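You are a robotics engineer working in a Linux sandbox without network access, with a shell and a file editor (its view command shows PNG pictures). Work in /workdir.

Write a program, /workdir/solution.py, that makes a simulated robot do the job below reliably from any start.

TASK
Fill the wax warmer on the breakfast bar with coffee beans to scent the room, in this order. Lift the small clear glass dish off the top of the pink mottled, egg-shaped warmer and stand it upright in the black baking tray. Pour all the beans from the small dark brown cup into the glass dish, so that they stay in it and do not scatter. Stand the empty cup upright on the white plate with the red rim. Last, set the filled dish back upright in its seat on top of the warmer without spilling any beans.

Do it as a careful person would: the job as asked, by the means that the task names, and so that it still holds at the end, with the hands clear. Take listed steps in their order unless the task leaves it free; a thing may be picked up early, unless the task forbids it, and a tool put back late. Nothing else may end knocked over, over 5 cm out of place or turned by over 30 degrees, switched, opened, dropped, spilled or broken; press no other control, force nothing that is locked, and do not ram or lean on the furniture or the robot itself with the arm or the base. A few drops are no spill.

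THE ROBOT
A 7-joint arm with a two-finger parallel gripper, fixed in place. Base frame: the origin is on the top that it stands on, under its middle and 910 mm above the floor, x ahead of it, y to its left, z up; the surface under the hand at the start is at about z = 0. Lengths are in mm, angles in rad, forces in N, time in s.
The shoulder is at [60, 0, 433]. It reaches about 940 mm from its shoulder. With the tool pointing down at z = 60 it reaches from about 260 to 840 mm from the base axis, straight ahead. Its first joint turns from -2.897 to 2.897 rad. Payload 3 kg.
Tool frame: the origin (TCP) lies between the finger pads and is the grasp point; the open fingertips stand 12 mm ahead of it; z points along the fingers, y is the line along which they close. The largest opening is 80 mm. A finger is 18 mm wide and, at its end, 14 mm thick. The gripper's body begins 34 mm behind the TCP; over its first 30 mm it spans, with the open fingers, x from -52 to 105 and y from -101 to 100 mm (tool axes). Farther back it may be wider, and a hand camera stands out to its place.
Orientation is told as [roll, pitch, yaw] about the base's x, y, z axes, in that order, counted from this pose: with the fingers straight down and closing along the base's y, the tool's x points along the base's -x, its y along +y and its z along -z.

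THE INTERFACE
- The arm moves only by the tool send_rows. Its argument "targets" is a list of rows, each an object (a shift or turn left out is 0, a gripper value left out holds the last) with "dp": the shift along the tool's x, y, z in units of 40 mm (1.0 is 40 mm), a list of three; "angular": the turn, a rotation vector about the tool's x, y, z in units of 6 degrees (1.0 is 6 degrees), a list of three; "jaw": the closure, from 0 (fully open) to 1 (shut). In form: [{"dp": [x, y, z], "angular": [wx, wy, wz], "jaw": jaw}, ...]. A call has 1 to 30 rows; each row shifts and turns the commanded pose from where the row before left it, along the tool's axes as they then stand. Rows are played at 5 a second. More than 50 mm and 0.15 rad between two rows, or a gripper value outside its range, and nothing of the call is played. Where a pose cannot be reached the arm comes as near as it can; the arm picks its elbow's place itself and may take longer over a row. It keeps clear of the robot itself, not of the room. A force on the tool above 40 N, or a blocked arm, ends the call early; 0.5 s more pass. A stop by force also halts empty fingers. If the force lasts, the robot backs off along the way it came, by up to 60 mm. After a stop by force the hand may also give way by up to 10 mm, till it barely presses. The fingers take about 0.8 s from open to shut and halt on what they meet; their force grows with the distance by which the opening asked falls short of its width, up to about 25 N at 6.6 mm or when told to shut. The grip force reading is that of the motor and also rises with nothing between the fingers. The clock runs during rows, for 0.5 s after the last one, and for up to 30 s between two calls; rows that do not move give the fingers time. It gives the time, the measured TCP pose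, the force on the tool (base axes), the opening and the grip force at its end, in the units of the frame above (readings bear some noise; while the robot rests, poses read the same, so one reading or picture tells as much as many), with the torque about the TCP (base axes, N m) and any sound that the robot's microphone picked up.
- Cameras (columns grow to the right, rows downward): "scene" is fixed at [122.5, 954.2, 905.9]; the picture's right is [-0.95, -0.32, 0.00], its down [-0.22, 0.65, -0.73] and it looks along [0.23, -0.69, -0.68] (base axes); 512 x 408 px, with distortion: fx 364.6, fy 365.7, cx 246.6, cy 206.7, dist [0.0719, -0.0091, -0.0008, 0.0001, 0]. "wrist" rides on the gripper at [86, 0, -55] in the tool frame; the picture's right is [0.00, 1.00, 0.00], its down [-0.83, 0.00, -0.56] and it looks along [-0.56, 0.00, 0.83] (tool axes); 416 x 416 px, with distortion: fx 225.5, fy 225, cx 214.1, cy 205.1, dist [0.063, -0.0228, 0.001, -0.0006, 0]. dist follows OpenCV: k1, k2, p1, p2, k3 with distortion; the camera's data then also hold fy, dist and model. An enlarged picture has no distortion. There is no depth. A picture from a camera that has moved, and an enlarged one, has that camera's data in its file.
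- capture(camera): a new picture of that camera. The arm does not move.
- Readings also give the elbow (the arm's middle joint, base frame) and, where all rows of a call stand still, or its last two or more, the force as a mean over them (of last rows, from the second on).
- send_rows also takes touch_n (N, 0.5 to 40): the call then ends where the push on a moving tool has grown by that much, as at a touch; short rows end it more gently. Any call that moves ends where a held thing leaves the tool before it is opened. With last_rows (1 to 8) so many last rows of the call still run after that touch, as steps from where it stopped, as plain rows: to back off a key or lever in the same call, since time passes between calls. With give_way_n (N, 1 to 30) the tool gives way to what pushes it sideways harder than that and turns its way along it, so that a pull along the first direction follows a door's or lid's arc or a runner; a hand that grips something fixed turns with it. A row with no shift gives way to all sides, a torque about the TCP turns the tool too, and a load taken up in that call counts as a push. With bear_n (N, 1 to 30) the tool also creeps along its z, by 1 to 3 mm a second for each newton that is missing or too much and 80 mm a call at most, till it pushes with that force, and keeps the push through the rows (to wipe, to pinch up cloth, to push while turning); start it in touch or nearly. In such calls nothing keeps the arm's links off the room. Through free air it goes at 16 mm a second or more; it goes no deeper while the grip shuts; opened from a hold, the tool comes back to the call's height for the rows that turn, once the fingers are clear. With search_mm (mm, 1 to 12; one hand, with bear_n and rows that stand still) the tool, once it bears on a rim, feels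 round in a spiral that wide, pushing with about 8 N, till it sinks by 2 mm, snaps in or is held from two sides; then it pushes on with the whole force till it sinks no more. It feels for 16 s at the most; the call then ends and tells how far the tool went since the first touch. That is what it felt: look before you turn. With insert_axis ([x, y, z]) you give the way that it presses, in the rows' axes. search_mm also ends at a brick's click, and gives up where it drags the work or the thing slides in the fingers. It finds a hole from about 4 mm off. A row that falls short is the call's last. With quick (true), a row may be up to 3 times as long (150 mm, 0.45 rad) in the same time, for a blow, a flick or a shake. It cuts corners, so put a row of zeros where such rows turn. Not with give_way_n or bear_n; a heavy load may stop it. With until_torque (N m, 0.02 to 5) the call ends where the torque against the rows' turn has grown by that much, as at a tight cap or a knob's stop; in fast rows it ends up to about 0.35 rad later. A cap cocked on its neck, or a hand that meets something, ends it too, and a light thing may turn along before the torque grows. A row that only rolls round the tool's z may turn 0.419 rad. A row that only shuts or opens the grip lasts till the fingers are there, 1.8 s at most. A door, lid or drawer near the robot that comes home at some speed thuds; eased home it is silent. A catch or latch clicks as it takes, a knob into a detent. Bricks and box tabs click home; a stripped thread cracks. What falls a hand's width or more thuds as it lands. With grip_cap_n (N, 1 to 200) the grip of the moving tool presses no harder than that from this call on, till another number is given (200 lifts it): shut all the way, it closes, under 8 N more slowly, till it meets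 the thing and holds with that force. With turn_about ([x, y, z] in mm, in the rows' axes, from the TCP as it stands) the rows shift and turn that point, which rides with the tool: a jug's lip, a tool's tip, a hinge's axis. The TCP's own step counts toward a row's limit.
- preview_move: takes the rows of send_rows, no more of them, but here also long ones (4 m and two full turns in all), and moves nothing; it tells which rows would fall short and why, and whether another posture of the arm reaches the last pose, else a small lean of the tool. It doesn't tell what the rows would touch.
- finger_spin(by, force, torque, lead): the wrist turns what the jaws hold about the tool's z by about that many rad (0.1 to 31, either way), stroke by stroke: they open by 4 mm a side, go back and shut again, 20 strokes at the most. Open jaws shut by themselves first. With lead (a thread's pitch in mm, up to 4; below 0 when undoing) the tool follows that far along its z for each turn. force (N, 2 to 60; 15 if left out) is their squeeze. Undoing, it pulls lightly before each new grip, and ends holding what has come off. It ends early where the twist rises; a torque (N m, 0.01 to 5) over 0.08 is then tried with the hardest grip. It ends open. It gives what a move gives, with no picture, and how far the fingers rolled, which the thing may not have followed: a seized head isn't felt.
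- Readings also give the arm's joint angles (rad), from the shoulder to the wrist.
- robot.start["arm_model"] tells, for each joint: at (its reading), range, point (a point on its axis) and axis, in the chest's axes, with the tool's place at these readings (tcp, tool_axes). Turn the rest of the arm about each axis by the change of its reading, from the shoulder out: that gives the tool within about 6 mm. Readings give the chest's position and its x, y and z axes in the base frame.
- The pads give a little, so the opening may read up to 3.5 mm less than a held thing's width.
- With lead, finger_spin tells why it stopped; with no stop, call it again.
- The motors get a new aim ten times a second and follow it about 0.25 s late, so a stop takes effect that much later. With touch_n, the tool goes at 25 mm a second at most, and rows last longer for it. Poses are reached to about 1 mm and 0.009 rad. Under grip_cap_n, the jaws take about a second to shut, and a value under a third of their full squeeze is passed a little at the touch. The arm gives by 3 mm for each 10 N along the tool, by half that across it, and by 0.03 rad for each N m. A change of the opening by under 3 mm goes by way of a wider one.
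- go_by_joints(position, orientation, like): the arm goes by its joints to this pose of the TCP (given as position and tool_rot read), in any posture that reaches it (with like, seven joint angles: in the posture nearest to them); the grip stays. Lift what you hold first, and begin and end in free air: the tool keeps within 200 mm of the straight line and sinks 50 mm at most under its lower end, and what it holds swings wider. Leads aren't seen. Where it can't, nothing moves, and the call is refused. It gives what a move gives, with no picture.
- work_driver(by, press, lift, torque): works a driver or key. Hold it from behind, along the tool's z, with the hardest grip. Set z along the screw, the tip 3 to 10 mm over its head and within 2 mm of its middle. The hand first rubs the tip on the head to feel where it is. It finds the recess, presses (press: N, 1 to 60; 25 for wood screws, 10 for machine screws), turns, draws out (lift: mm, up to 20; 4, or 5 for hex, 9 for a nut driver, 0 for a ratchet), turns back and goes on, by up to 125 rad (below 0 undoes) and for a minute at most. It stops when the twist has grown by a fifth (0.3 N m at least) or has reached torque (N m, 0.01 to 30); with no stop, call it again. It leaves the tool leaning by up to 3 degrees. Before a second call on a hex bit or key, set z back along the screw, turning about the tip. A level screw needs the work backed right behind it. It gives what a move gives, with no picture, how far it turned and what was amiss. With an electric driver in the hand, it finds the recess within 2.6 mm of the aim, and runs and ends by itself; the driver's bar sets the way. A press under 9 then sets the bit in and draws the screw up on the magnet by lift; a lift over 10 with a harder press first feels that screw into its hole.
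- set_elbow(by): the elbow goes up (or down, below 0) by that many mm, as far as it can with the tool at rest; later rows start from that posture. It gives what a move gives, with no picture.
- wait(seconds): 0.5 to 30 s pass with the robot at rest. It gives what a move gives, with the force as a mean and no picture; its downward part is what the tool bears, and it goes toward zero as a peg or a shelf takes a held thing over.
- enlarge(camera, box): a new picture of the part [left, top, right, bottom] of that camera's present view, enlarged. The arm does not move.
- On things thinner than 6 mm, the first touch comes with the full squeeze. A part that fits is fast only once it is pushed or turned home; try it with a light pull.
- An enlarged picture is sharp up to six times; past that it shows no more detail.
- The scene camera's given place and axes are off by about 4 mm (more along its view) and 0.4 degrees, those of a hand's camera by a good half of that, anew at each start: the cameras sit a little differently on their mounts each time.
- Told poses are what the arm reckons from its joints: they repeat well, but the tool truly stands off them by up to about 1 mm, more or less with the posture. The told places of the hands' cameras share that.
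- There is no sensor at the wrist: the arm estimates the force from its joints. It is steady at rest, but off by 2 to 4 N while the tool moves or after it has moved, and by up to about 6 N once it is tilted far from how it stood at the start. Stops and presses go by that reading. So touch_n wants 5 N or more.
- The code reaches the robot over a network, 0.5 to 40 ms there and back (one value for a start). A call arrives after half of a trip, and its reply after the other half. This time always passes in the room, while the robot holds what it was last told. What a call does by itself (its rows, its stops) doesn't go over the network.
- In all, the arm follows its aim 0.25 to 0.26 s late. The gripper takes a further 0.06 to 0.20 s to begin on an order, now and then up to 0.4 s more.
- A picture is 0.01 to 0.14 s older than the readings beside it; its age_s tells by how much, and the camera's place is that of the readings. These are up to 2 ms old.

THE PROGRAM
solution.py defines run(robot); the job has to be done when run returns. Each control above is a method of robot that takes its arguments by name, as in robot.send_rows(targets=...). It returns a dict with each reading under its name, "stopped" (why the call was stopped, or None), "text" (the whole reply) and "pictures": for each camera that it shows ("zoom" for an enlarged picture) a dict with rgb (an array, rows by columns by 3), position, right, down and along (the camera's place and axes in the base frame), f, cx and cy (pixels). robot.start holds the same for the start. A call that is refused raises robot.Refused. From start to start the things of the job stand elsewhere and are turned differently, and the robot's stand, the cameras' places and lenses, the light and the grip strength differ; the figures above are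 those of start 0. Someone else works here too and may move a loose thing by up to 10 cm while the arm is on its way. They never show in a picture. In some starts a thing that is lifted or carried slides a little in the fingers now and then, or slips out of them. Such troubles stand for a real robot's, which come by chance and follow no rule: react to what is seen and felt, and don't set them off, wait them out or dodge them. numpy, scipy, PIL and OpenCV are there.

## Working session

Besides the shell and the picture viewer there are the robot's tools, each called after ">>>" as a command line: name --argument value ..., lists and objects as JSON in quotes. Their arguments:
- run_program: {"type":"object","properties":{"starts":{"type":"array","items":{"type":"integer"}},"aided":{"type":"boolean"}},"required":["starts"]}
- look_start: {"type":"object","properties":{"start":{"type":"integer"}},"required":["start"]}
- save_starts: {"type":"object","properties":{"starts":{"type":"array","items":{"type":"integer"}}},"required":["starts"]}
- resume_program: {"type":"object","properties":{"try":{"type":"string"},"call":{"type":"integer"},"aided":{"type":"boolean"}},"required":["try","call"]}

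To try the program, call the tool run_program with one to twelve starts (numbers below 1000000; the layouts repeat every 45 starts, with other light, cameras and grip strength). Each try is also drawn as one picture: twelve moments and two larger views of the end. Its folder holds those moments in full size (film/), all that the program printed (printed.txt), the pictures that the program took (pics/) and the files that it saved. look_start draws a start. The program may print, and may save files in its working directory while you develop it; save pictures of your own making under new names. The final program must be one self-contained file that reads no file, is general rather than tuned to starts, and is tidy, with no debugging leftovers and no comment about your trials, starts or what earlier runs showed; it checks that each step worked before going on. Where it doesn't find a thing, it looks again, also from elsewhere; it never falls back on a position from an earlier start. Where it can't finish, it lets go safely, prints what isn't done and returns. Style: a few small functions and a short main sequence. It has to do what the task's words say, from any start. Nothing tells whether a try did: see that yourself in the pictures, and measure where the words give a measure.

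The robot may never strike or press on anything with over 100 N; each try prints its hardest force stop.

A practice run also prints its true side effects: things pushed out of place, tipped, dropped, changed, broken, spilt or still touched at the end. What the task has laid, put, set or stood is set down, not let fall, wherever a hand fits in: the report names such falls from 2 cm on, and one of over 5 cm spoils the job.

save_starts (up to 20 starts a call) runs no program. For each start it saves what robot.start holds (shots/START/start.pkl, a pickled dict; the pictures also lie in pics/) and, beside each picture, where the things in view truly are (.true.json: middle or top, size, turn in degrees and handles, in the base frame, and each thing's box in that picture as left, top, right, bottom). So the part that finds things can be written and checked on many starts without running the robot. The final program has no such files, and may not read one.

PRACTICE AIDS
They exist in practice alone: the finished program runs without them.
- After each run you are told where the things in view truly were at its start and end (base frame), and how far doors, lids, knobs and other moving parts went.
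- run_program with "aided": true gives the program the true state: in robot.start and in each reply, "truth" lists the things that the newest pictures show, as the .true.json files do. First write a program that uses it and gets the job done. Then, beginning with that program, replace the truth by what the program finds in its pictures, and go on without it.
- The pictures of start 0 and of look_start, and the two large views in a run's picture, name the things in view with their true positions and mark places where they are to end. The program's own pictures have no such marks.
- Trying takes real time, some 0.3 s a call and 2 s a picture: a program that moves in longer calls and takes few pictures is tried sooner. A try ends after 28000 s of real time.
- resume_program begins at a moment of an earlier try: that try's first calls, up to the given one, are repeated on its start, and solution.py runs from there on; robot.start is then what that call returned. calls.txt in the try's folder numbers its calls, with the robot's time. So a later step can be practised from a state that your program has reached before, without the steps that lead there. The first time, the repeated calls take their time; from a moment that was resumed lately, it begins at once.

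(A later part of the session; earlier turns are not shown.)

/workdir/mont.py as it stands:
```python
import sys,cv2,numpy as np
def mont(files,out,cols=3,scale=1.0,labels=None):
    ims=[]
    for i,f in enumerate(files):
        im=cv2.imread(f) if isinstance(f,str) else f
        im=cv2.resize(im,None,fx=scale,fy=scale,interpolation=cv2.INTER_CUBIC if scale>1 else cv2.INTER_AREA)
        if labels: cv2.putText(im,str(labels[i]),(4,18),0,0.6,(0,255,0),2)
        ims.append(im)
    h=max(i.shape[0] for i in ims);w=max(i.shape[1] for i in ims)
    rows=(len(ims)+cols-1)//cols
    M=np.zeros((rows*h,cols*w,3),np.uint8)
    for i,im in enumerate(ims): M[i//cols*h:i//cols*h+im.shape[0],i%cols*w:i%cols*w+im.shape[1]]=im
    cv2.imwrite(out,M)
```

View /workdir/v/sc0.png

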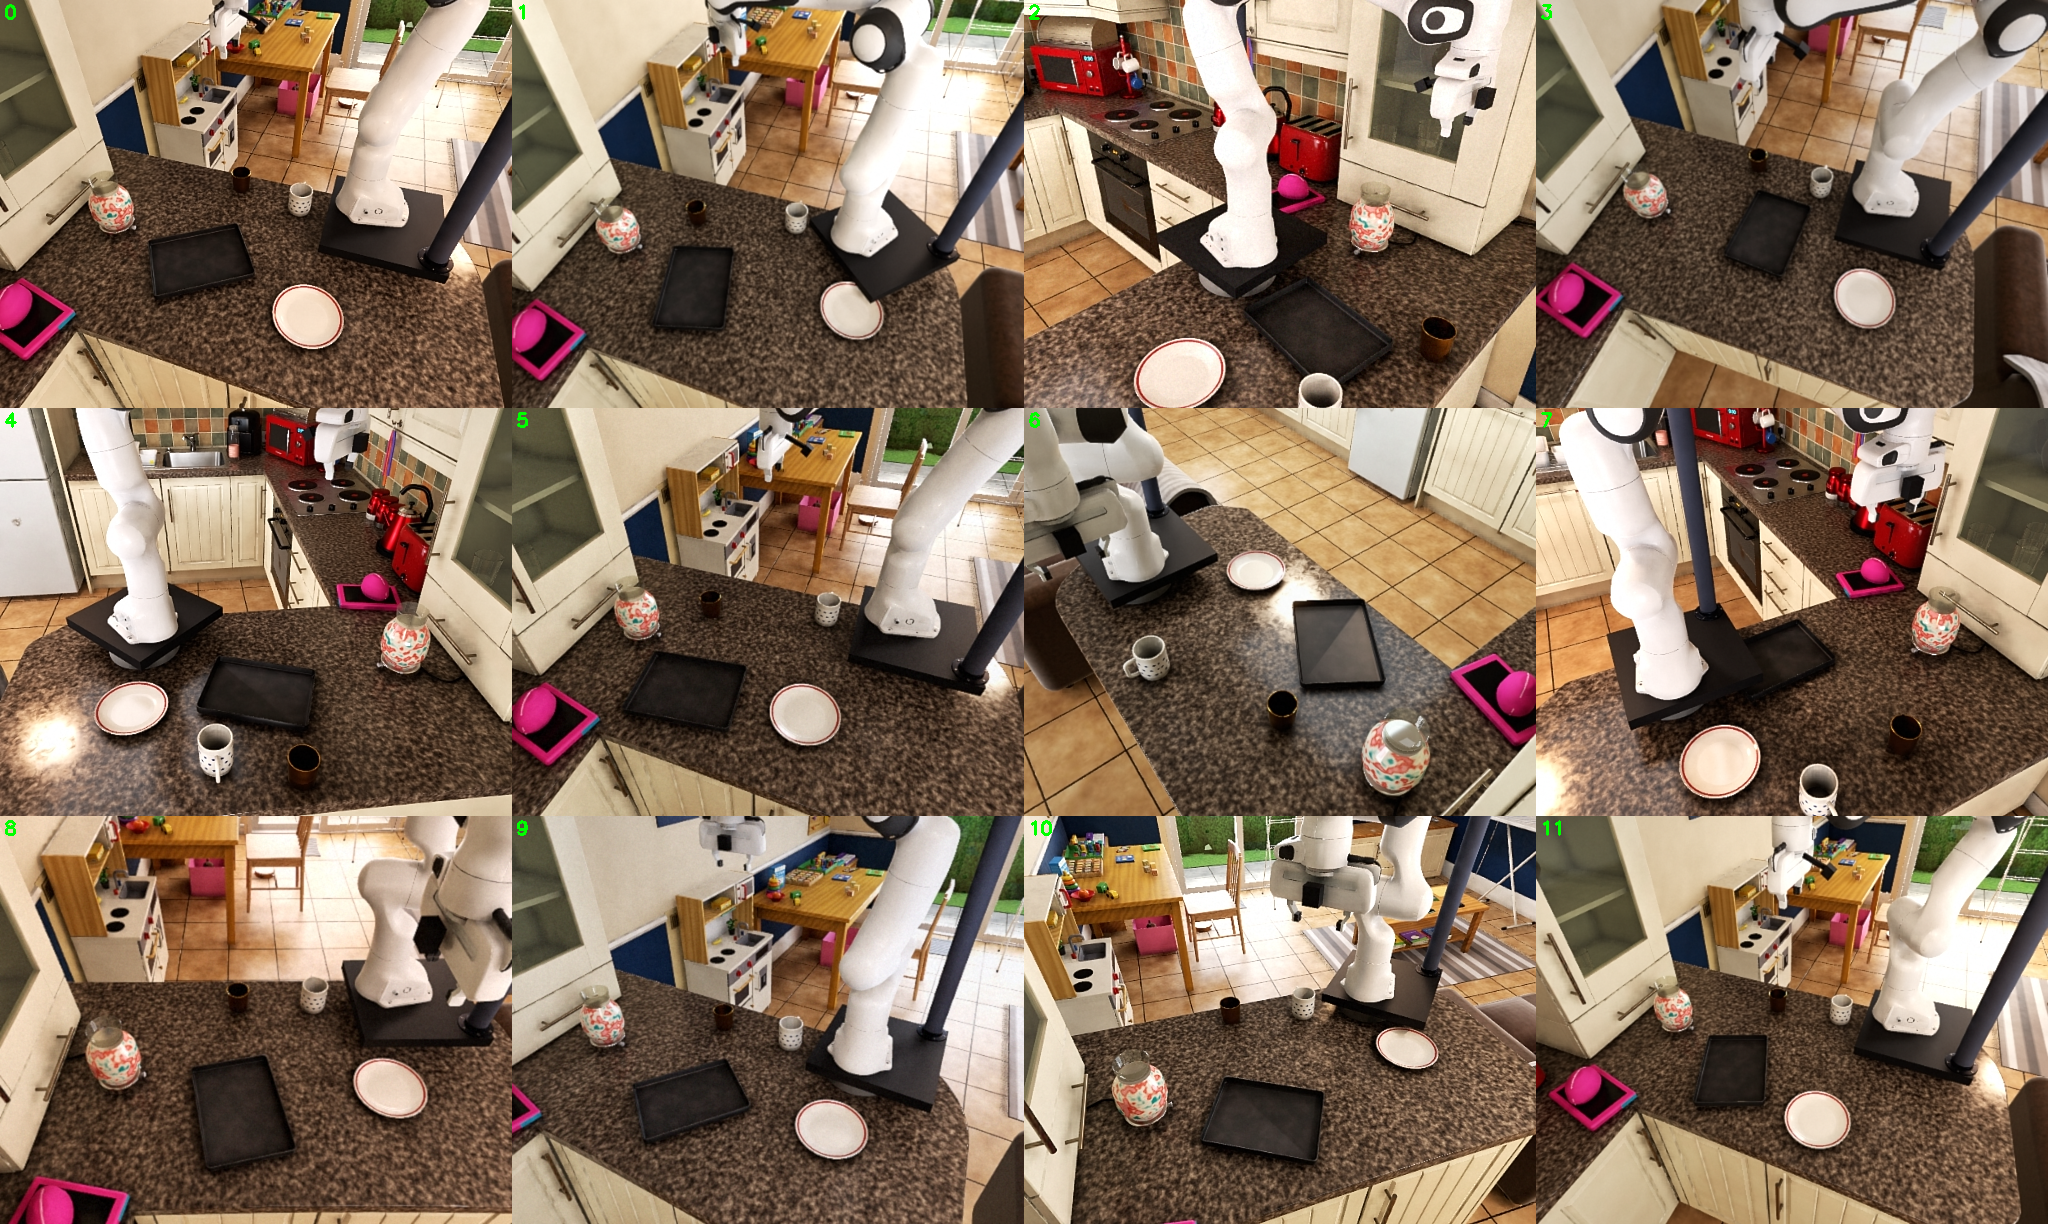

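View /workdir/v/wr0.png

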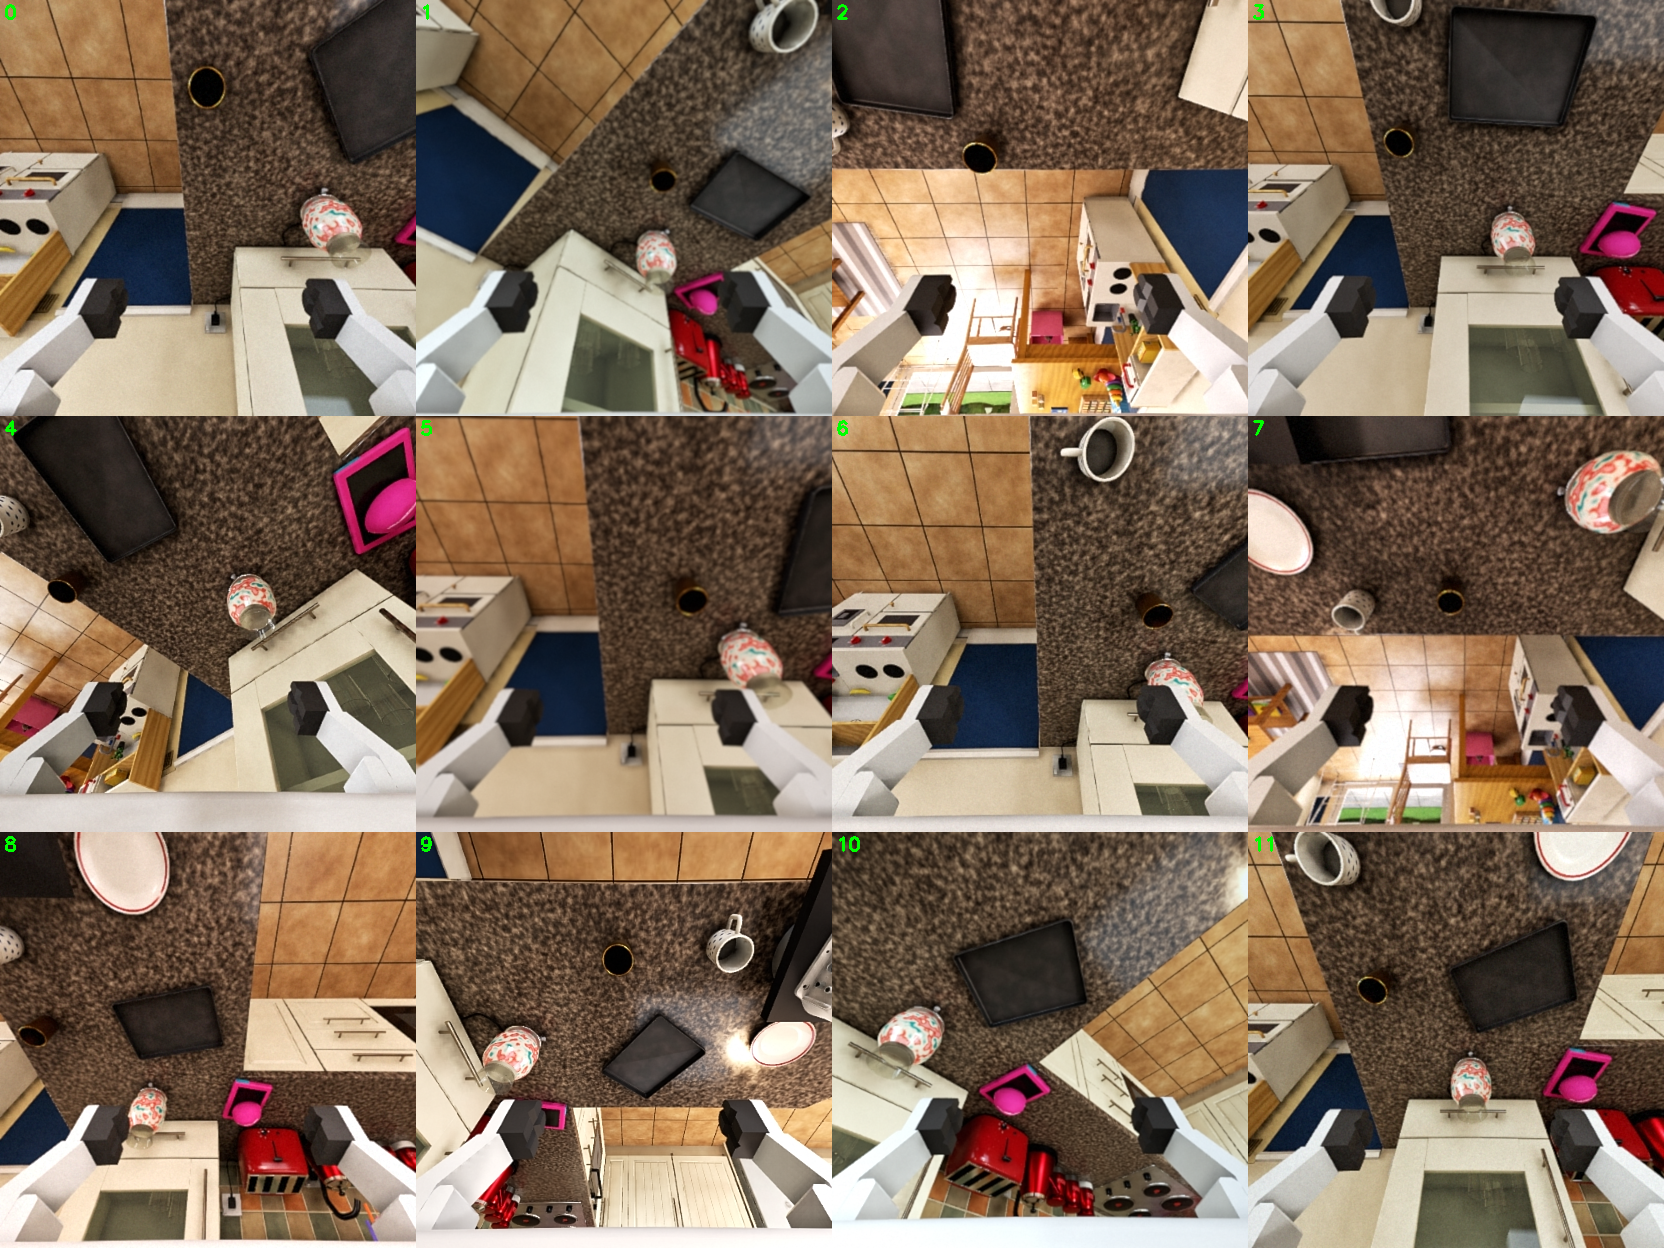

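View /workdir/v/sc1.png

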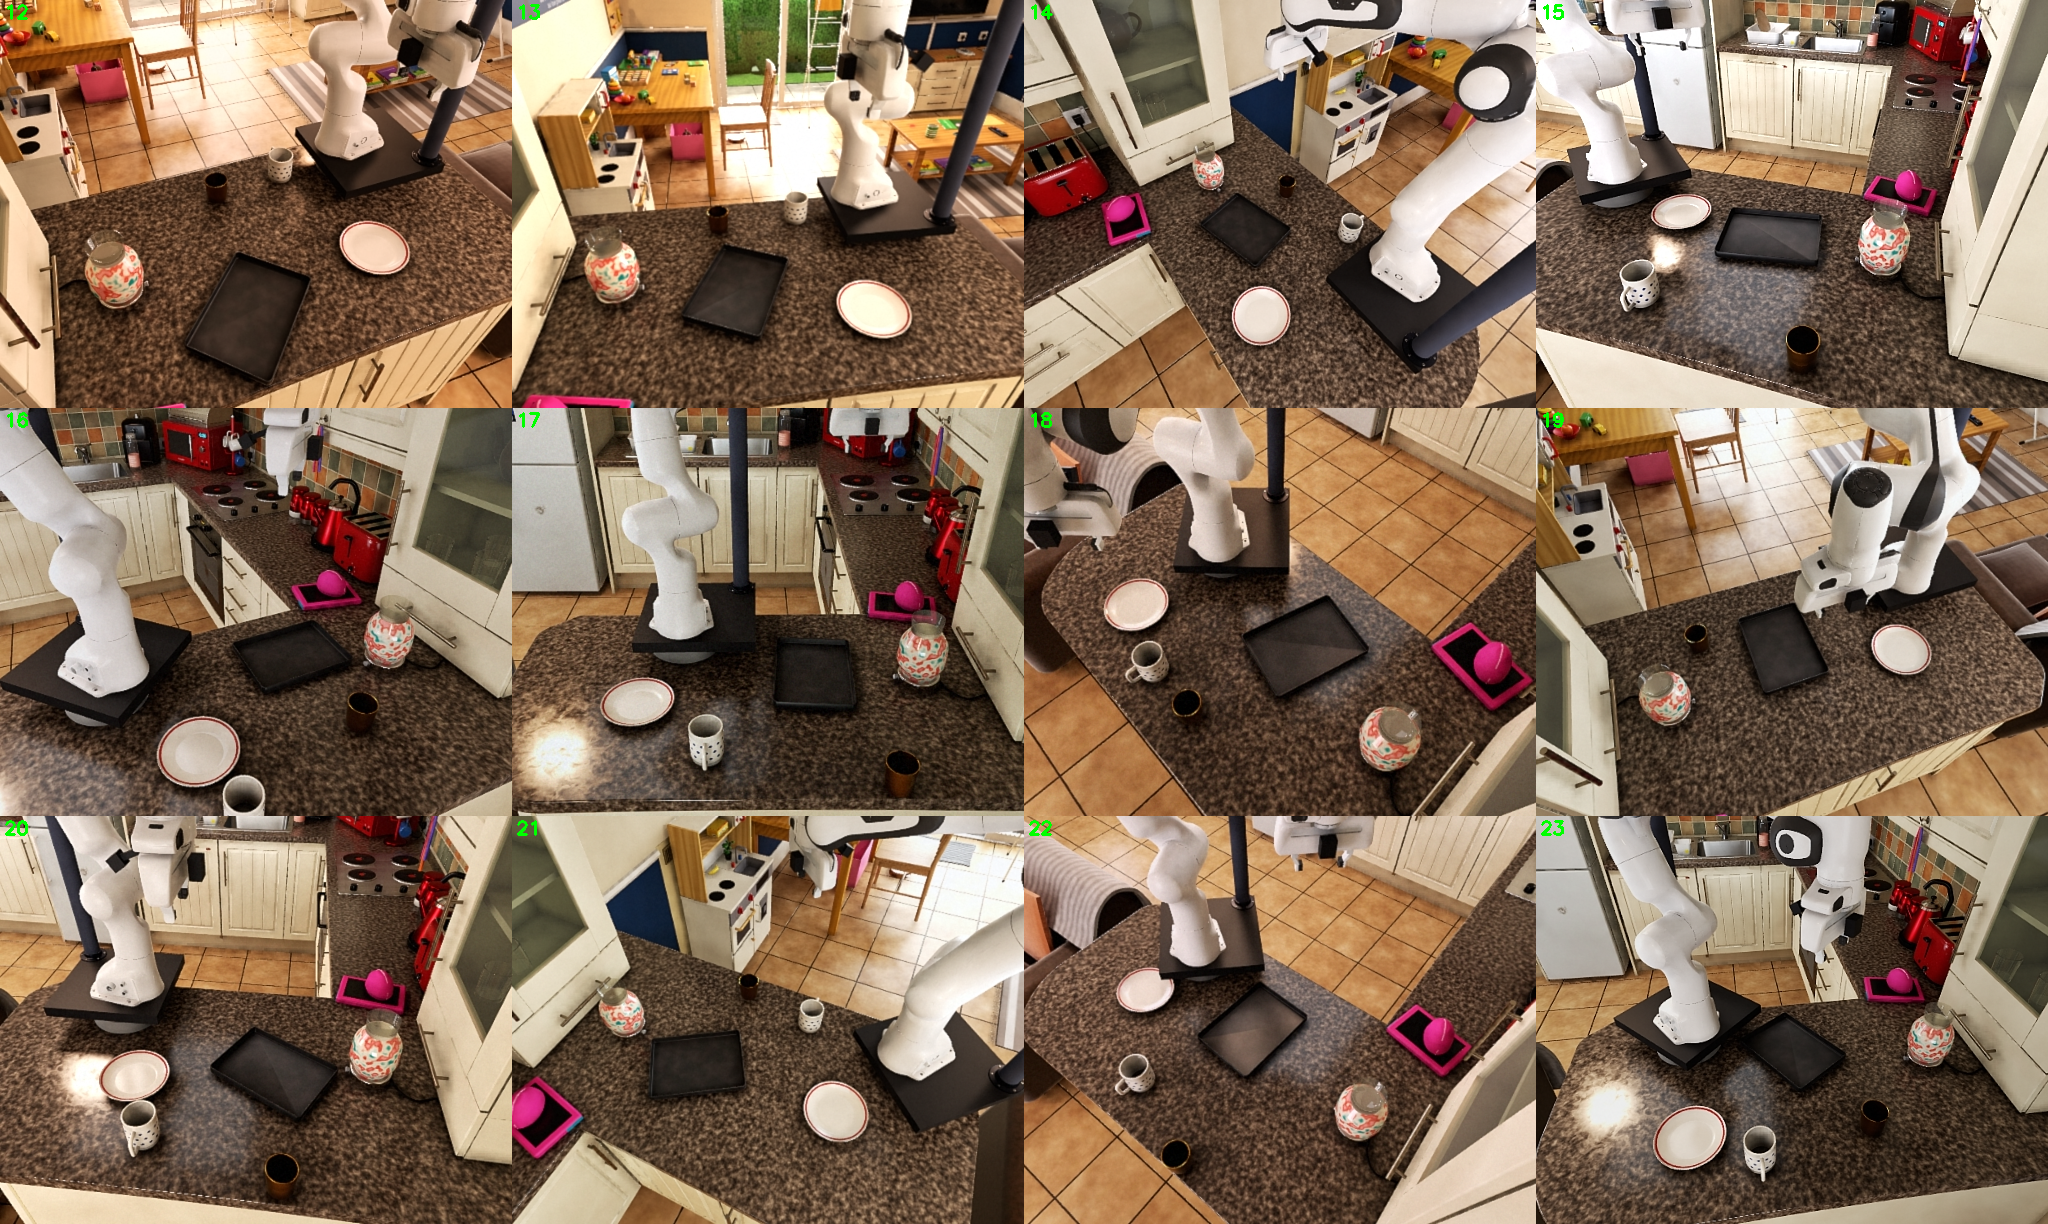

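View /workdir/v/sc2.png

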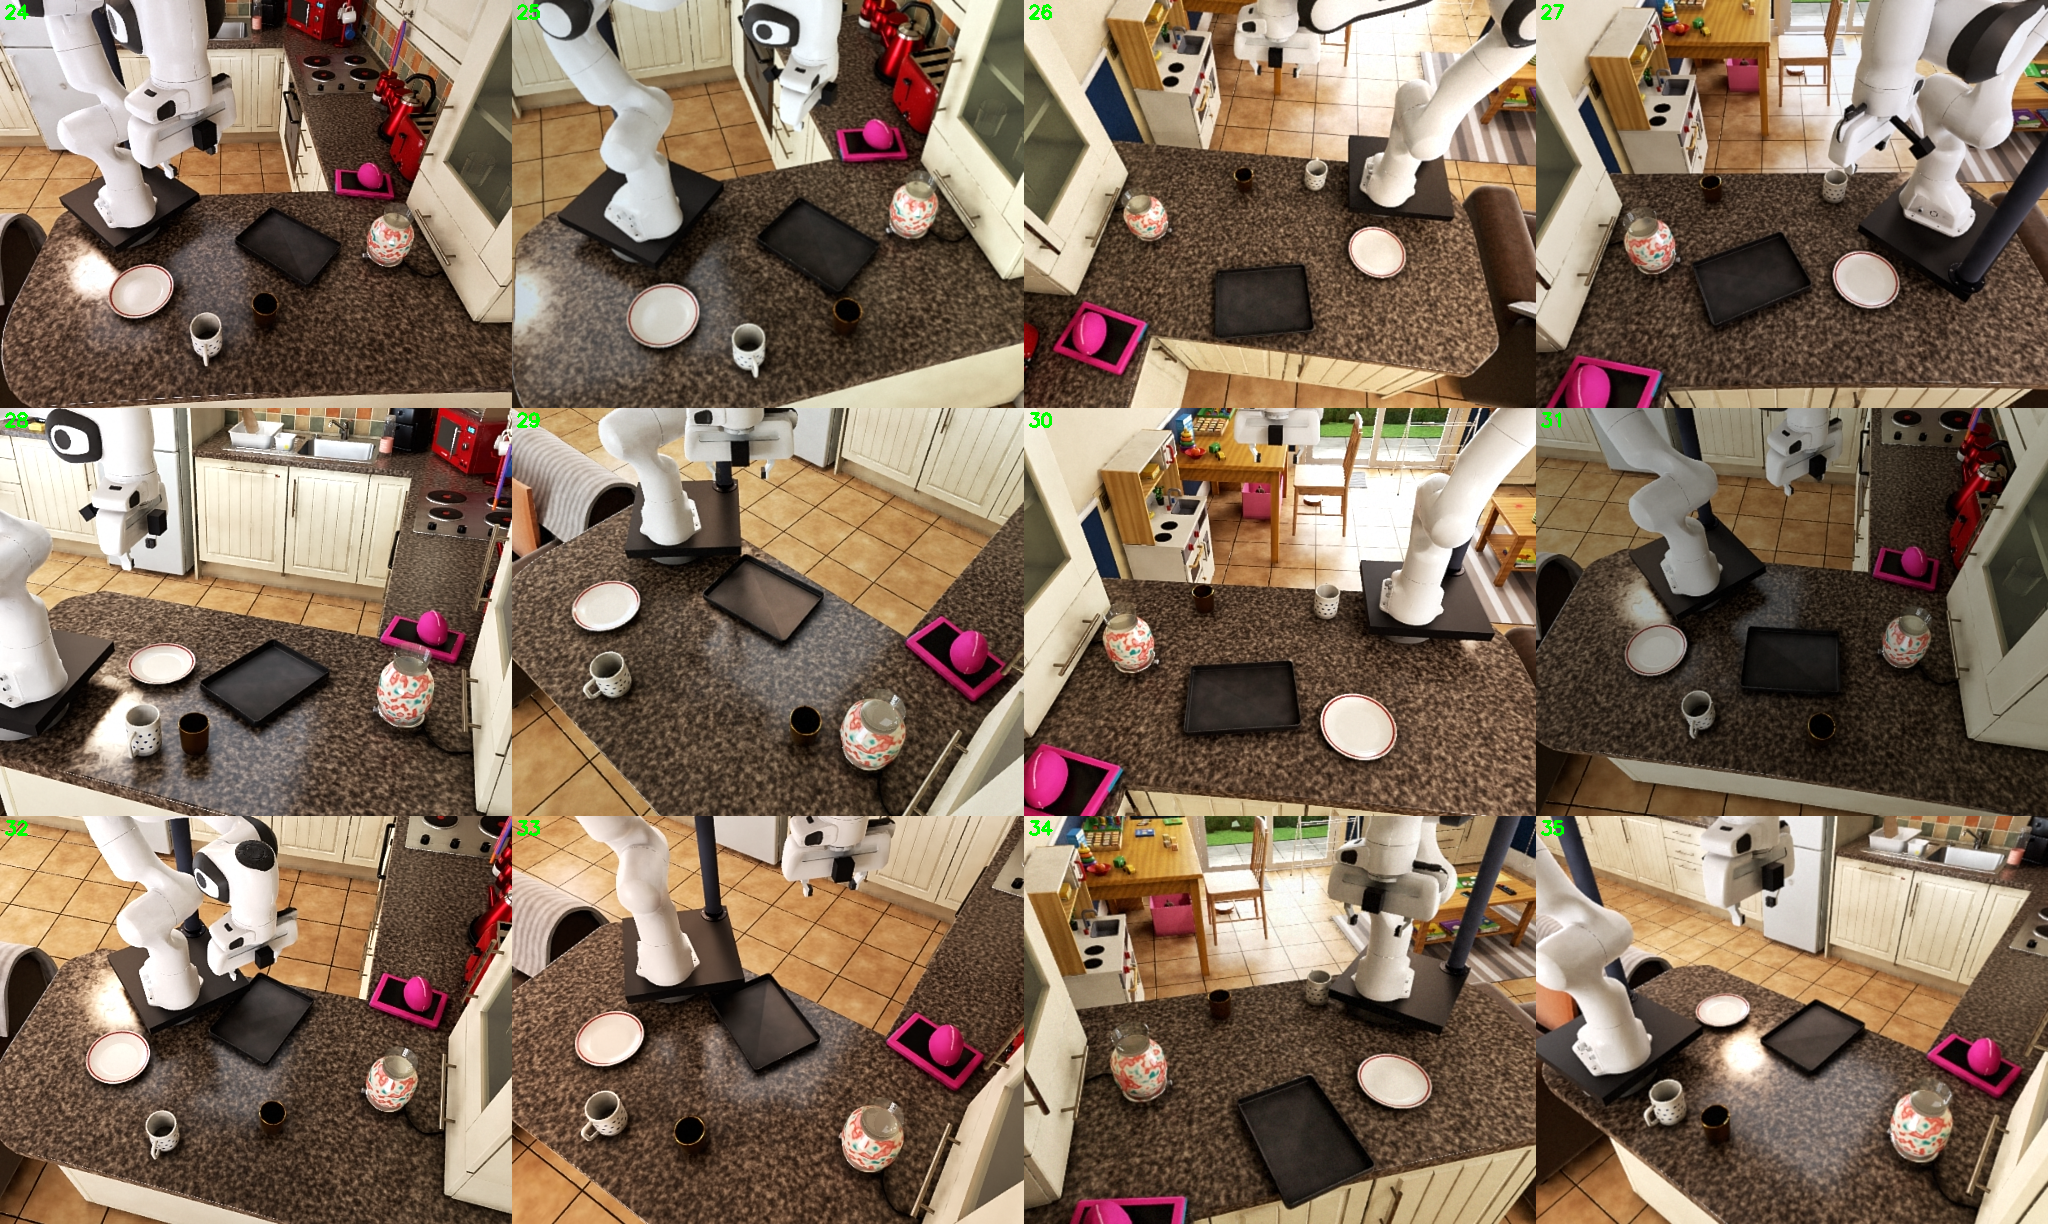

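View /workdir/v/sc3.png

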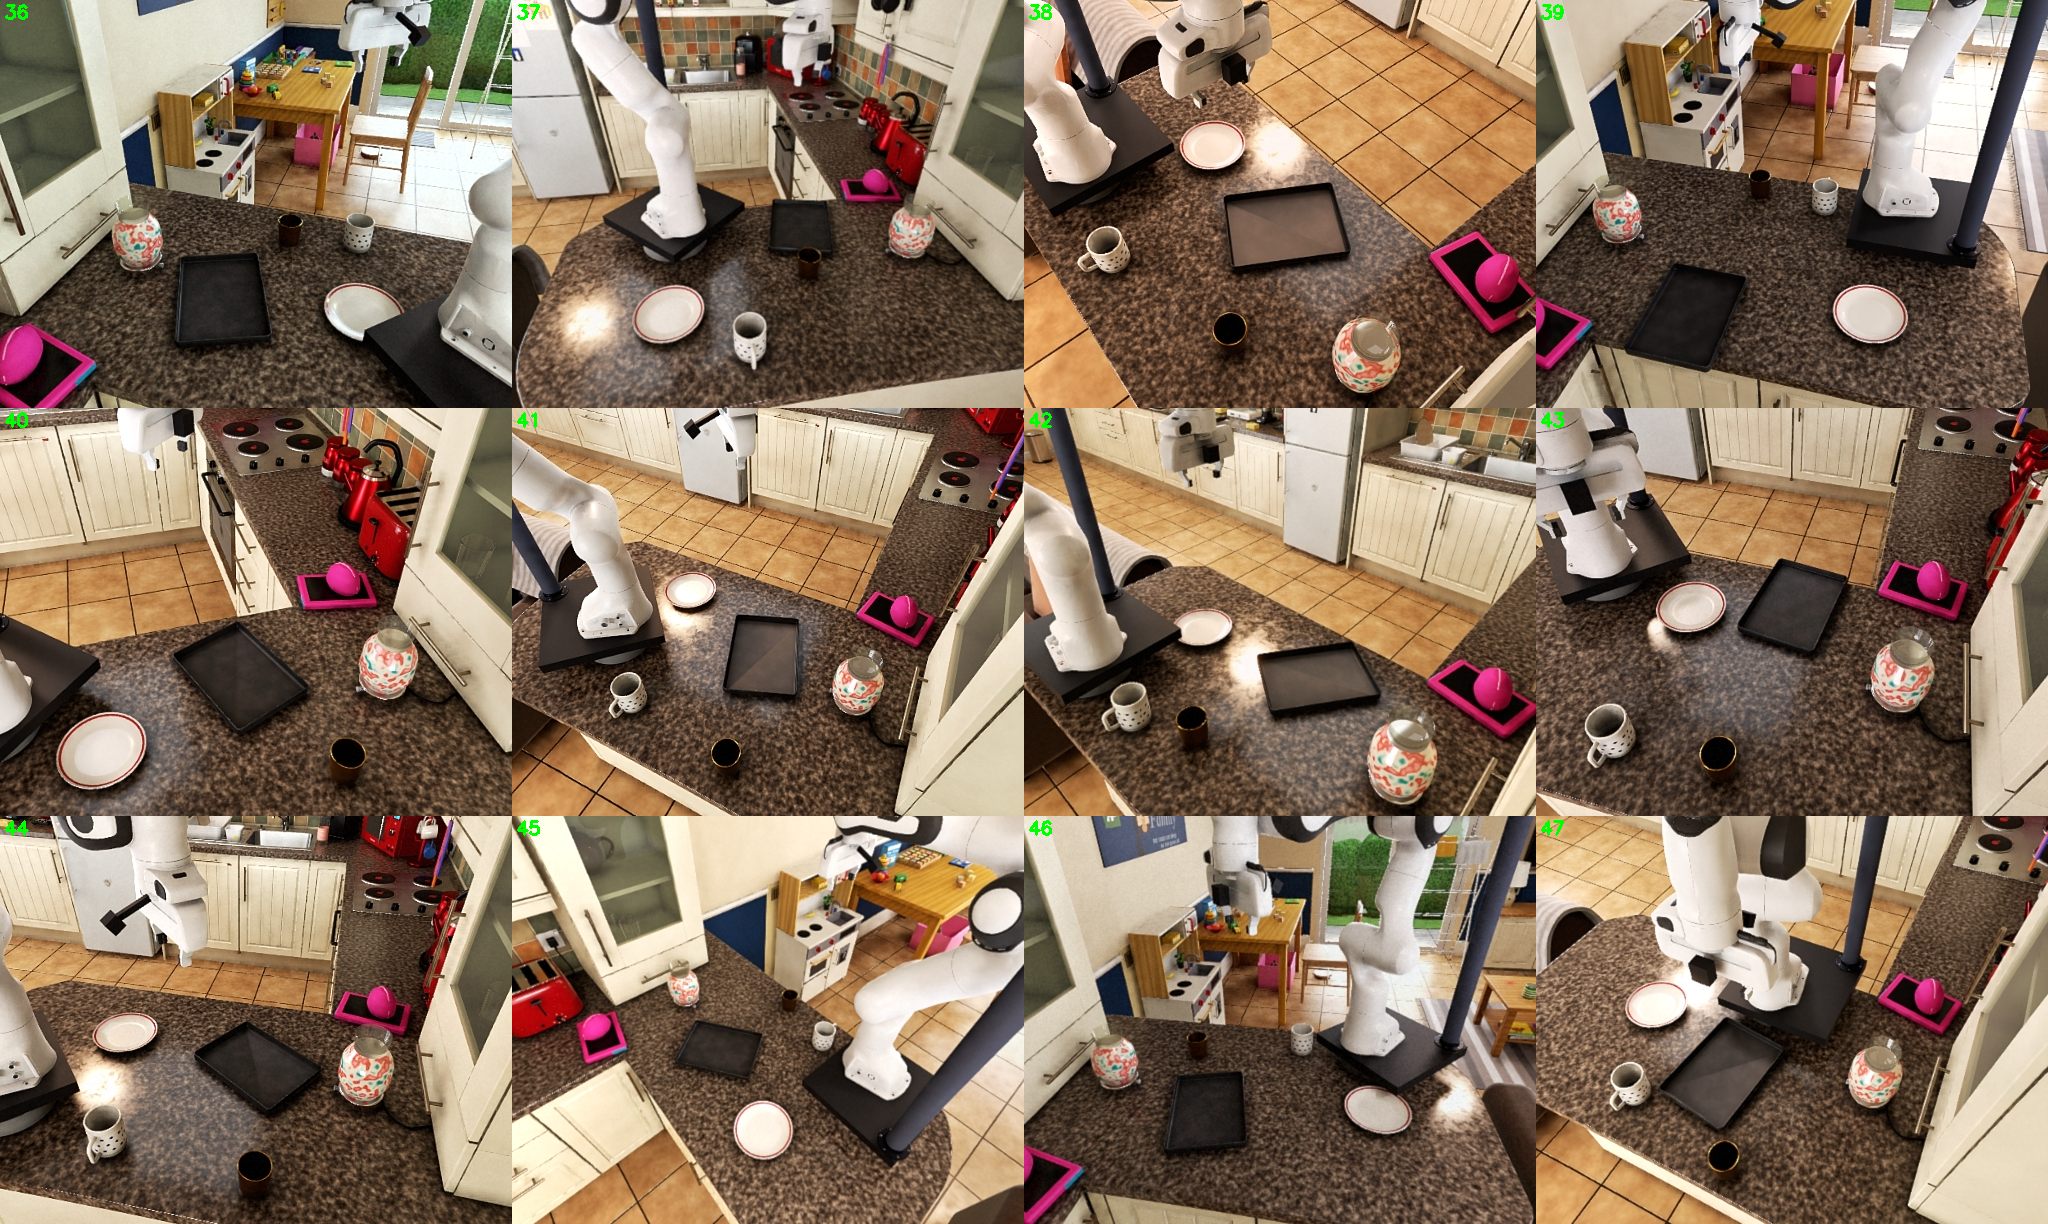

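```bash
cd /workdir; cat > lib0.py <<'E'
import numpy as np, cv2
from scipy.spatial.transform import Rotation as Rot
R0=np.diag([-1.,1.,-1.])
def rot_of(r): return Rot.from_euler('xyz',r['tool_rot']).as_matrix()@R0
def rpy(R): return Rot.from_matrix(R@R0.T).as_euler('xyz').tolist()
def Rz(a): return Rot.from_euler('z',a).as_matrix()
def Ry(a): return Rot.from_euler('y',a).as_matrix()
def Rx(a): return Rot.from_euler('x',a).as_matrix()
def project(pic,P):
    P=np.atleast_2d(np.asarray(P,float))-pic['position']
    z=P@pic['along']; x=P@pic['right']/z; y=P@pic['down']/z
    if 'dist' in pic and pic['dist'] is not None:
        k1,k2,p1,p2,k3=pic['dist']; r2=x*x+y*y; k=1+k1*r2+k2*r2**2+k3*r2**3
        x,y=x*k+2*p1*x*y+p2*(r2+2*x*x),y*k+p1*(r2+2*y*y)+2*p2*x*y
    return np.c_[pic['f']*x+pic['cx'],pic.get('fy',pic['f'])*y+pic['cy']]
class Arm:
    def __init__(s,robot):
        s.robot=robot; s.r=robot.start; s.truth={}; s.note(s.r)
    def note(s,r):
        if 'position' in r: s.r=r
        t=r.get('truth')
        if t:
            if isinstance(t,dict): t=t.get('things',[])
            for x in t: s.truth[x['name']]=x
        return r
    @property
    def p(s): return np.array(s.r['position'],float)
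    @property
    def R(s): return rot_of(s.r)
    def move(s,p,R=None,jaw=None,step=40,astep=.13,**kw):
        p0,Ra=s.p,s.R
        if R is None: R=Ra
        p=np.array(p,float)
        w=Rot.from_matrix(Ra.T@R).as_rotvec()
        n=int(max(1,np.ceil(np.linalg.norm(p-p0)/step),np.ceil(np.linalg.norm(w)/astep)))
        rows=[]
        for i in range(n):
            Ri=Ra@Rot.from_rotvec(w*i/n).as_matrix()
            row={'dp':(Ri.T@(p-p0)/n/40).tolist(),'angular':(np.degrees(w/n)/6).tolist()}
            if jaw is not None: row['jaw']=jaw
            rows.append(row)
        for i in range(0,n,30):
            r=s.note(s.robot.send_rows(targets=rows[i:i+30],**kw))
            if r['stopped']: break
        print('move',np.round(p),'->',r['position'],np.round(r['tool_rot'],3),'F',r['contact_force'],'w',r['gripper_width'],r['grip_force'],r['stopped'])
        return r
    def jaw(s,j,**kw):
        r=s.note(s.robot.send_rows(targets=[{'jaw':j}],**kw)); print('jaw',r['gripper_width'],r['grip_force'],r['contact_force'],r['stopped']); return r
    def zoom(s,cam,P,half):
        pic=s.note(s.robot.capture(camera=cam))['pictures'][cam]
        u,v=project(pic,P)[0]
        h=max(half*pic['f']/((np.array(P)-pic['position'])@pic['along']),20)
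        H,W=pic['rgb'].shape[:2]
        box=[int(max(0,u-h)),int(max(0,v-h)),int(min(W,u+h)),int(min(H,v+h))]
        try:
            return s.note(s.robot.enlarge(camera=cam,box=box))
        except s.robot.Refused as e: print('refused',e,box)
E
cat lib0.py > solution.py; cat >> solution.py <<'E'
def run(robot):
    a=Arm(robot)
    print(robot.start.get('truth'))
    D=np.array(a.truth['wax dish']['centre']); C=np.array(a.truth['coffee bean cup']['centre'])
    r=a.zoom('scene',D,70); print(r['text']); print({k:(v if k!='rgb' else v.shape) for k,v in r['pictures']['zoom'].items()}); print(r.keys())
    a.zoom('scene',C,70)
    az=np.arctan2(D[1],D[0]-60); u=np.array([np.cos(az),np.sin(az),0])
    r=a.move(D-u*80+[0,0,170],Rz(az)@R0); print(r['text'],r.keys(),r['pictures'].keys())
    a.zoom('wrist',D,70)
    a.move(D-u*170+[0,0,30],Rz(az)@Ry(-.5)@R0)
    a.zoom('wrist',D,70)
    a.move(D-u*170+[0,0,170],Rz(az)@R0)
    az=np.arctan2(C[1],C[0]-60); u=np.array([np.cos(az),np.sin(az),0])
    a.move(C+u*50+[0,0,170],Rz(az)@R0)
    a.zoom('wrist',C,70)
    a.move(C-u*130+[0,0,70],Rz(az)@R0)
    a.zoom('wrist',C,70)
E
```

```text
(no output)
```

>>> run_program --starts '[16]' --aided true

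```text
start 16: the program ran to its end; ended at 10 s after 17 calls; force stops 0; side effects: none; picture: runs/004_start16/film.png
truly, at the start (base frame, mm): wax dish middle [679.0, 410.0, 185.0], turned -45.0 degrees; baking tray middle [418.0, 331.0, 13.0], turned 46.0 degrees; coffee bean cup middle [650.0, 144.0, 38.0], turned 111.0 degrees; side plate middle [320.0, -85.0, 12.0], turned 69.0 degrees
truly, at the end (base frame, mm): wax dish middle [679.0, 410.0, 185.0], turned -45.0 degrees; baking tray middle [418.0, 331.0, 13.0], turned 46.0 degrees; coffee bean cup middle [650.0, 144.0, 38.0], turned 111.0 degrees; side plate middle [320.0, -85.0, 12.0], turned 69.0 degrees; wax warmer button middle [633.0, 365.0, 13.0], slid to -0.0 (shut 0.0, open 3.0); spotted mug middle [487.0, -203.0, 46.0], turned -45.0 degrees; wax warmer middle [679.0, 410.0, 83.0], turned -45.0 degrees
truly, parts that move: wax warmer button slides from 0 (shut) to 3 (open) mm: -0 at the start, -0 to -0 on the way, -0 at the end; glazed cupboard door turns from 0 (shut) to 100 (open) degrees: 0 at the start, 0 to 0 on the way, 0 at the end
[{'name': 'wax dish', 'centre': [679.0, 410.0, 185.0], 'size': [86.0, 86.0, 40.0], 'yaw': -45.0, 'tilt': 0, 'foot_top_z': [165.0, 205.0]}, {'name': 'baking tray', 'centre': [418.0, 331.0, 13.0], 'size': [300.0, 220.0, 25.0], 'yaw': 46.0, 'tilt': 0, 'foot_top_z': [0.0, 25.0]}, {'name': 'coffee bean cup', 'centre': [650.0, 144.0, 38.0], 'size': [72.0, 68.0, 75.0], 'yaw': 111.0, 'tilt': 0, 'foot_top_z': [0.0, 75.0]}, {'name': 'side plate', 'centre': [320.0, -85.0, 12.0], 'size': [190.0, 190.0, 24.0], 'yaw': 69.0, 'tilt': 0, 'foot_top_z': [0.0, 24.0]}]
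8.11 times; it has an f, cx and cy of its own
{'position': array([ 644. , -610.2,  816.8]), 'right': array([0.9309, 0.3652, 0.    ]), 'down': array([ 0.2065, -0.5264, -0.8248]), 'along': array([-0.3012,  0.7678, -0.5654]), 'f': 3336.2, 'cx': -931.5, 'cy': 238.1, 'age_s': 0.046, 'rgb': (410, 512, 3)}
dict_keys(['stopped', 'text', '8.11 times; it has an f, cx and cy of its own', 'truth', 'pictures'])
move [612. 366. 355.] -> [612.6, 365.6, 354.4] [-0.001  0.     0.586] F [-0.7, 0.2, 0.6] w 80.0 0.0 None
time_s: 2.6
position: [612.6, 365.6, 354.4]
tool_rot: [-0.001, 0.0, 0.586]
contact_force: [-0.7, 0.2, 0.6]
wrist_torque: [-0.07, -0.04, -0.04]
gripper_width: 80.0
grip_force: 0.0
joint angles: [0.473, 0.417, 0.129, 1.698, -0.065, 1.03, 0.038]
elbow: [236.0, 101.8, 689.0]
joints allow a turn about the tool's z of: [2.094, -4.189]
chest position: [-0.1, 0.1, 433.0]
chest axes: [[1.0, 0.0001, 0.0], [-0.0001, 1.0, 0.0], [0.0, 0.0, 1.0]] dict_keys(['stopped', 'text', 'time_s', 'position', 'tool_rot', 'contact_force', 'wrist_torque', 'gripper_width', 'grip_force', 'joint angles', 'elbow', "joints allow a turn about the tool's z of", 'chest position', 'chest axes', 'truth', 'pictures']) dict_keys([])
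move [537. 316. 215.] -> [537.2, 316.4, 215.9] [ 0.002 -0.503  0.581] F [-1.8, -0.4, 3.1] w 80.0 0.0 None
move [537. 316. 355.] -> [537.1, 316.5, 354.7] [0.    0.002 0.583] F [1.3, 1.0, 0.7] w 80.0 0.2 None
move [699. 156. 208.] -> [698.9, 155.8, 207.8] [-0.002  0.002  0.245] F [-0.1, 1.6, 1.5] w 80.0 0.0 None
move [524. 113. 108.] -> [524.3, 113.9, 107.4] [ 0.    -0.003  0.245] F [1.3, 0.4, 0.9] w 80.0 0.0 None
```

```bash
cd /workdir; ls runs/004_start16 runs/004_start16/pics; python3 -c "
from mont import *
import glob
f=sorted(glob.glob('runs/004_start16/pics/*zoom*.png'));print(f)
mont(f,'v/a.png',3)"
```

```text
runs/004_start16:
calls.txt
film
film.png
pics
printed.txt
solution.py

runs/004_start16/pics:
000_scene.json
000_scene.png
000_wrist.json
000_wrist.png
001_scene.json
001_scene.png
002_zoom.json
002_zoom.png
003_scene.json
003_scene.png
004_zoom.json
004_zoom.png
006_wrist.json
006_wrist.png
007_zoom.json
007_zoom.png
009_wrist.json
009_wrist.png
010_zoom.json
010_zoom.png
014_wrist.json
014_wrist.png
015_zoom.json
015_zoom.png
017_wrist.json
017_wrist.png
018_zoom.json
018_zoom.png
['runs/004_start16/pics/002_zoom.png', 'runs/004_start16/pics/004_zoom.png', 'runs/004_start16/pics/007_zoom.png', 'runs/004_start16/pics/010_zoom.png', 'runs/004_start16/pics/015_zoom.png', 'runs/004_start16/pics/018_zoom.png']
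```

View /workdir/v/a.png

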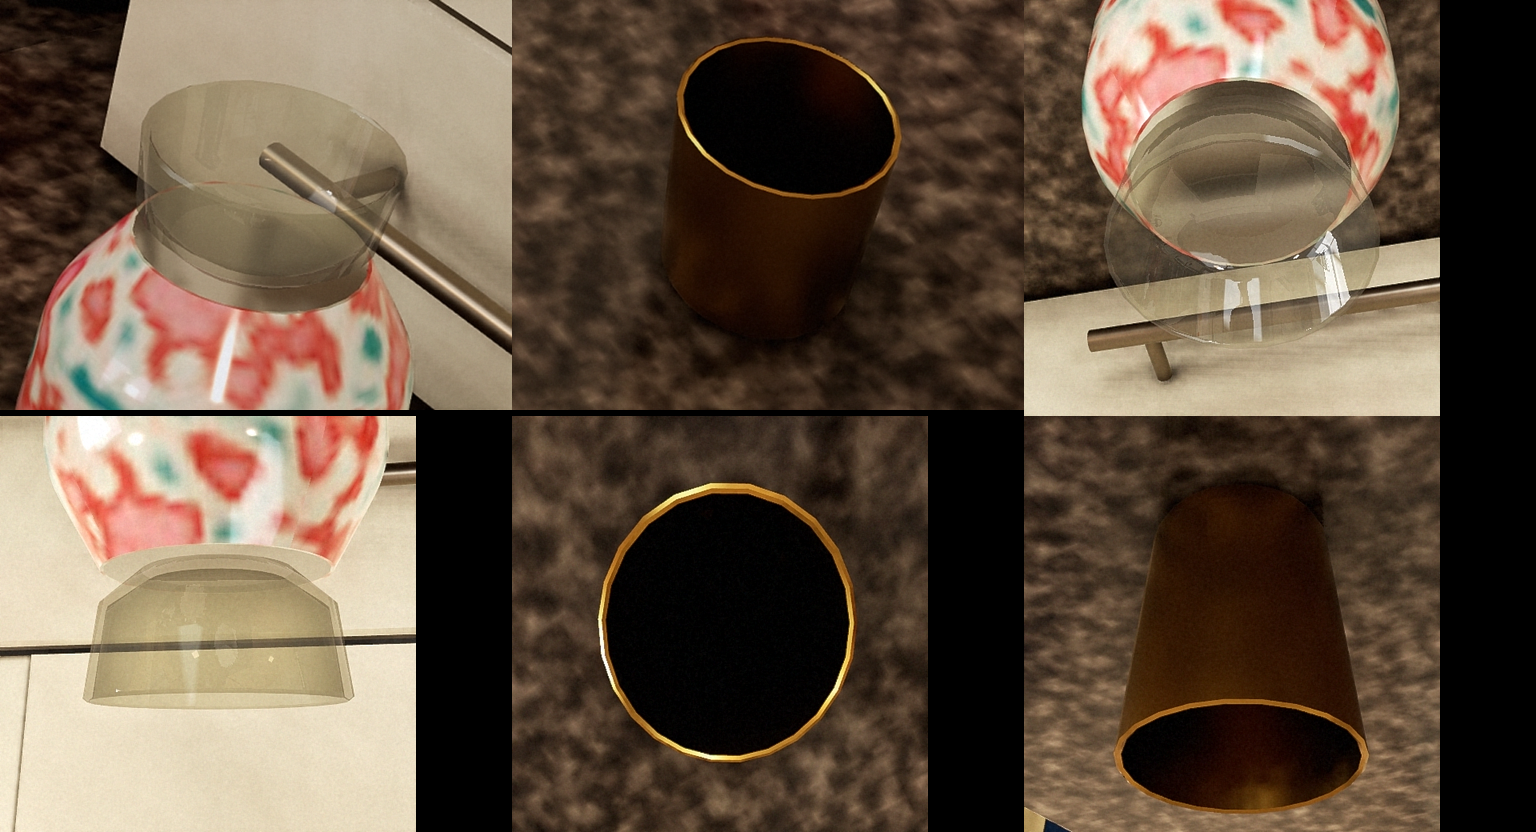

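```bash
cd /workdir; cat runs/004_start16/calls.txt | head -8; cat > ut.py <<'E'
import json,cv2,numpy as np,pickle,glob
from lib0 import project
from mont import mont
def load(f):
    f=f.replace('.png','')
    p=json.load(open(f+'.json'))
    for k in('position','right','down','along','dist'):
        if k in p:p[k]=np.array(p[k],float)
    p['rgb']=cv2.imread(f+'.png')[...,::-1].copy(); return p
def ray(p,u,v):
    K=np.array([[p['f'],0,p['cx']],[0,p.get('fy',p['f']),p['cy']],[0,0,1]])
    x,y=cv2.undistortPoints(np.array([[[u,v]]],float),K,p.get('dist',np.zeros(5)))[0,0]
    return p['along']+x*p['right']+y*p['down']
def onz(p,u,v,z):
    d=ray(p,u,v); return p['position']+d*(z-p['position'][2])/d[2]
def rz(p,u,v,c):
    d=ray(p,u,v);o=p['position']; t=((np.array(c)-o[:2])@d[:2])/(d[:2]@d[:2]); q=o+t*d
    return round(np.linalg.norm(q[:2]-c),1),round(q[2],1)
def truth(s,cam='scene'):
    return {x['name']:x for x in json.load(open(f'shots/{s}/pics/000_{cam}.true.json'))['things']}
def start(s): return pickle.load(open(f'shots/{s}/start.pkl','rb'))
E
python3 -c "
from ut import *
p=load('runs/004_start16/pics/010_zoom')
for u,v in [(84,697),(354,697),(92,697),(346,697),(98,603),(337,600),(140,570),(295,566),(100,568),(334,568),(45,430),(389,430)]: print((u,v),rz(p,u,v-416,[679.,410.]))
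p=load('runs/004_start16/pics/018_zoom')
for u,v in [(1114,755),(1368,755),(1160,520),(1323,520),(1135,630),(1346,630)]: print((u,v),rz(p,u-1024,v-416,[650.,144.]))
p=load('runs/004_start16/pics/015_zoom')
for u,v in [(598,622),(856,622),(727,483),(727,762),(606,622)]: print(onz(p,u-512,v-416,75))
im=p['rgb'][...,::-1].astype(np.float32); im=cv2.GaussianBlur(im,(0,0),2)
print(im[150:250,170:270].mean((0,1)),im[150:250,170:270].std((0,1)))
ims=[np.clip(im*25,0,255).astype(np.uint8)]
# top views in room frame
def top(s,z):
    p=load(f'shots/{s}/pics/000_scene'); g=np.mgrid[-400:400:2,-400:400:2].reshape(2,-1).T
    uv=project(p,np.c_[g,np.full(len(g),z)]).astype(np.float32).reshape(400,400,2)
    im=cv2.remap(p['rgb'][...,::-1],uv[...,0],uv[...,1],1); im=(255*(im/255)**.6).astype(np.uint8)
    im[::50]=(0,255,0);im[:,::50]=(0,255,0); return im
ims+=[top(s,100) for s in (0,17,18,41,26)]
mont(ims,'v/a.png',3)
"
```

```text
1 0.0 s capture
2 0.1 s enlarge
3 0.1 s capture
4 0.1 s enlarge
5 2.6 s send_rows
6 2.7 s capture
7 2.7 s enlarge
8 4.3 s send_rows
(84, 697) (np.float64(39.7), np.float64(206.0))
(354, 697) (np.float64(46.2), np.float64(206.4))
(92, 697) (np.float64(37.2), np.float64(205.9))
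(346, 697) (np.float64(43.7), np.float64(206.3))
(98, 603) (np.float64(37.1), np.float64(177.1))
(337, 600) (np.float64(43.2), np.float64(176.7))
(140, 570) (np.float64(23.5), np.float64(165.7))
(295, 566) (np.float64(29.9), np.float64(164.7))
(100, 568) (np.float64(37.2), np.float64(165.6))
(334, 568) (np.float64(43.0), np.float64(166.2))
(45, 430) (np.float64(59.9), np.float64(118.4))
(389, 430) (np.float64(66.2), np.float64(120.0))
(1114, 755) (np.float64(33.6), np.float64(77.8))
(1368, 755) (np.float64(38.5), np.float64(78.3))
(1160, 520) (np.float64(28.3), np.float64(-3.6))
(1323, 520) (np.float64(34.5), np.float64(-2.4))
(1135, 630) (np.float64(32.3), np.float64(40.9))
(1346, 630) (np.float64(37.3), np.float64(41.7))
[652.99187066 108.88880028  75.        ]
[635.58475155 179.09428371  75.        ]
[613.32485729 136.09578698  75.        ]
[683.71739045 154.03136295  75.        ]
[652.4522961  111.06498422  75.        ]
[1.5788431 1.5616446 1.6187226] [0.47982815 0.4903409  0.5353507 ]
```

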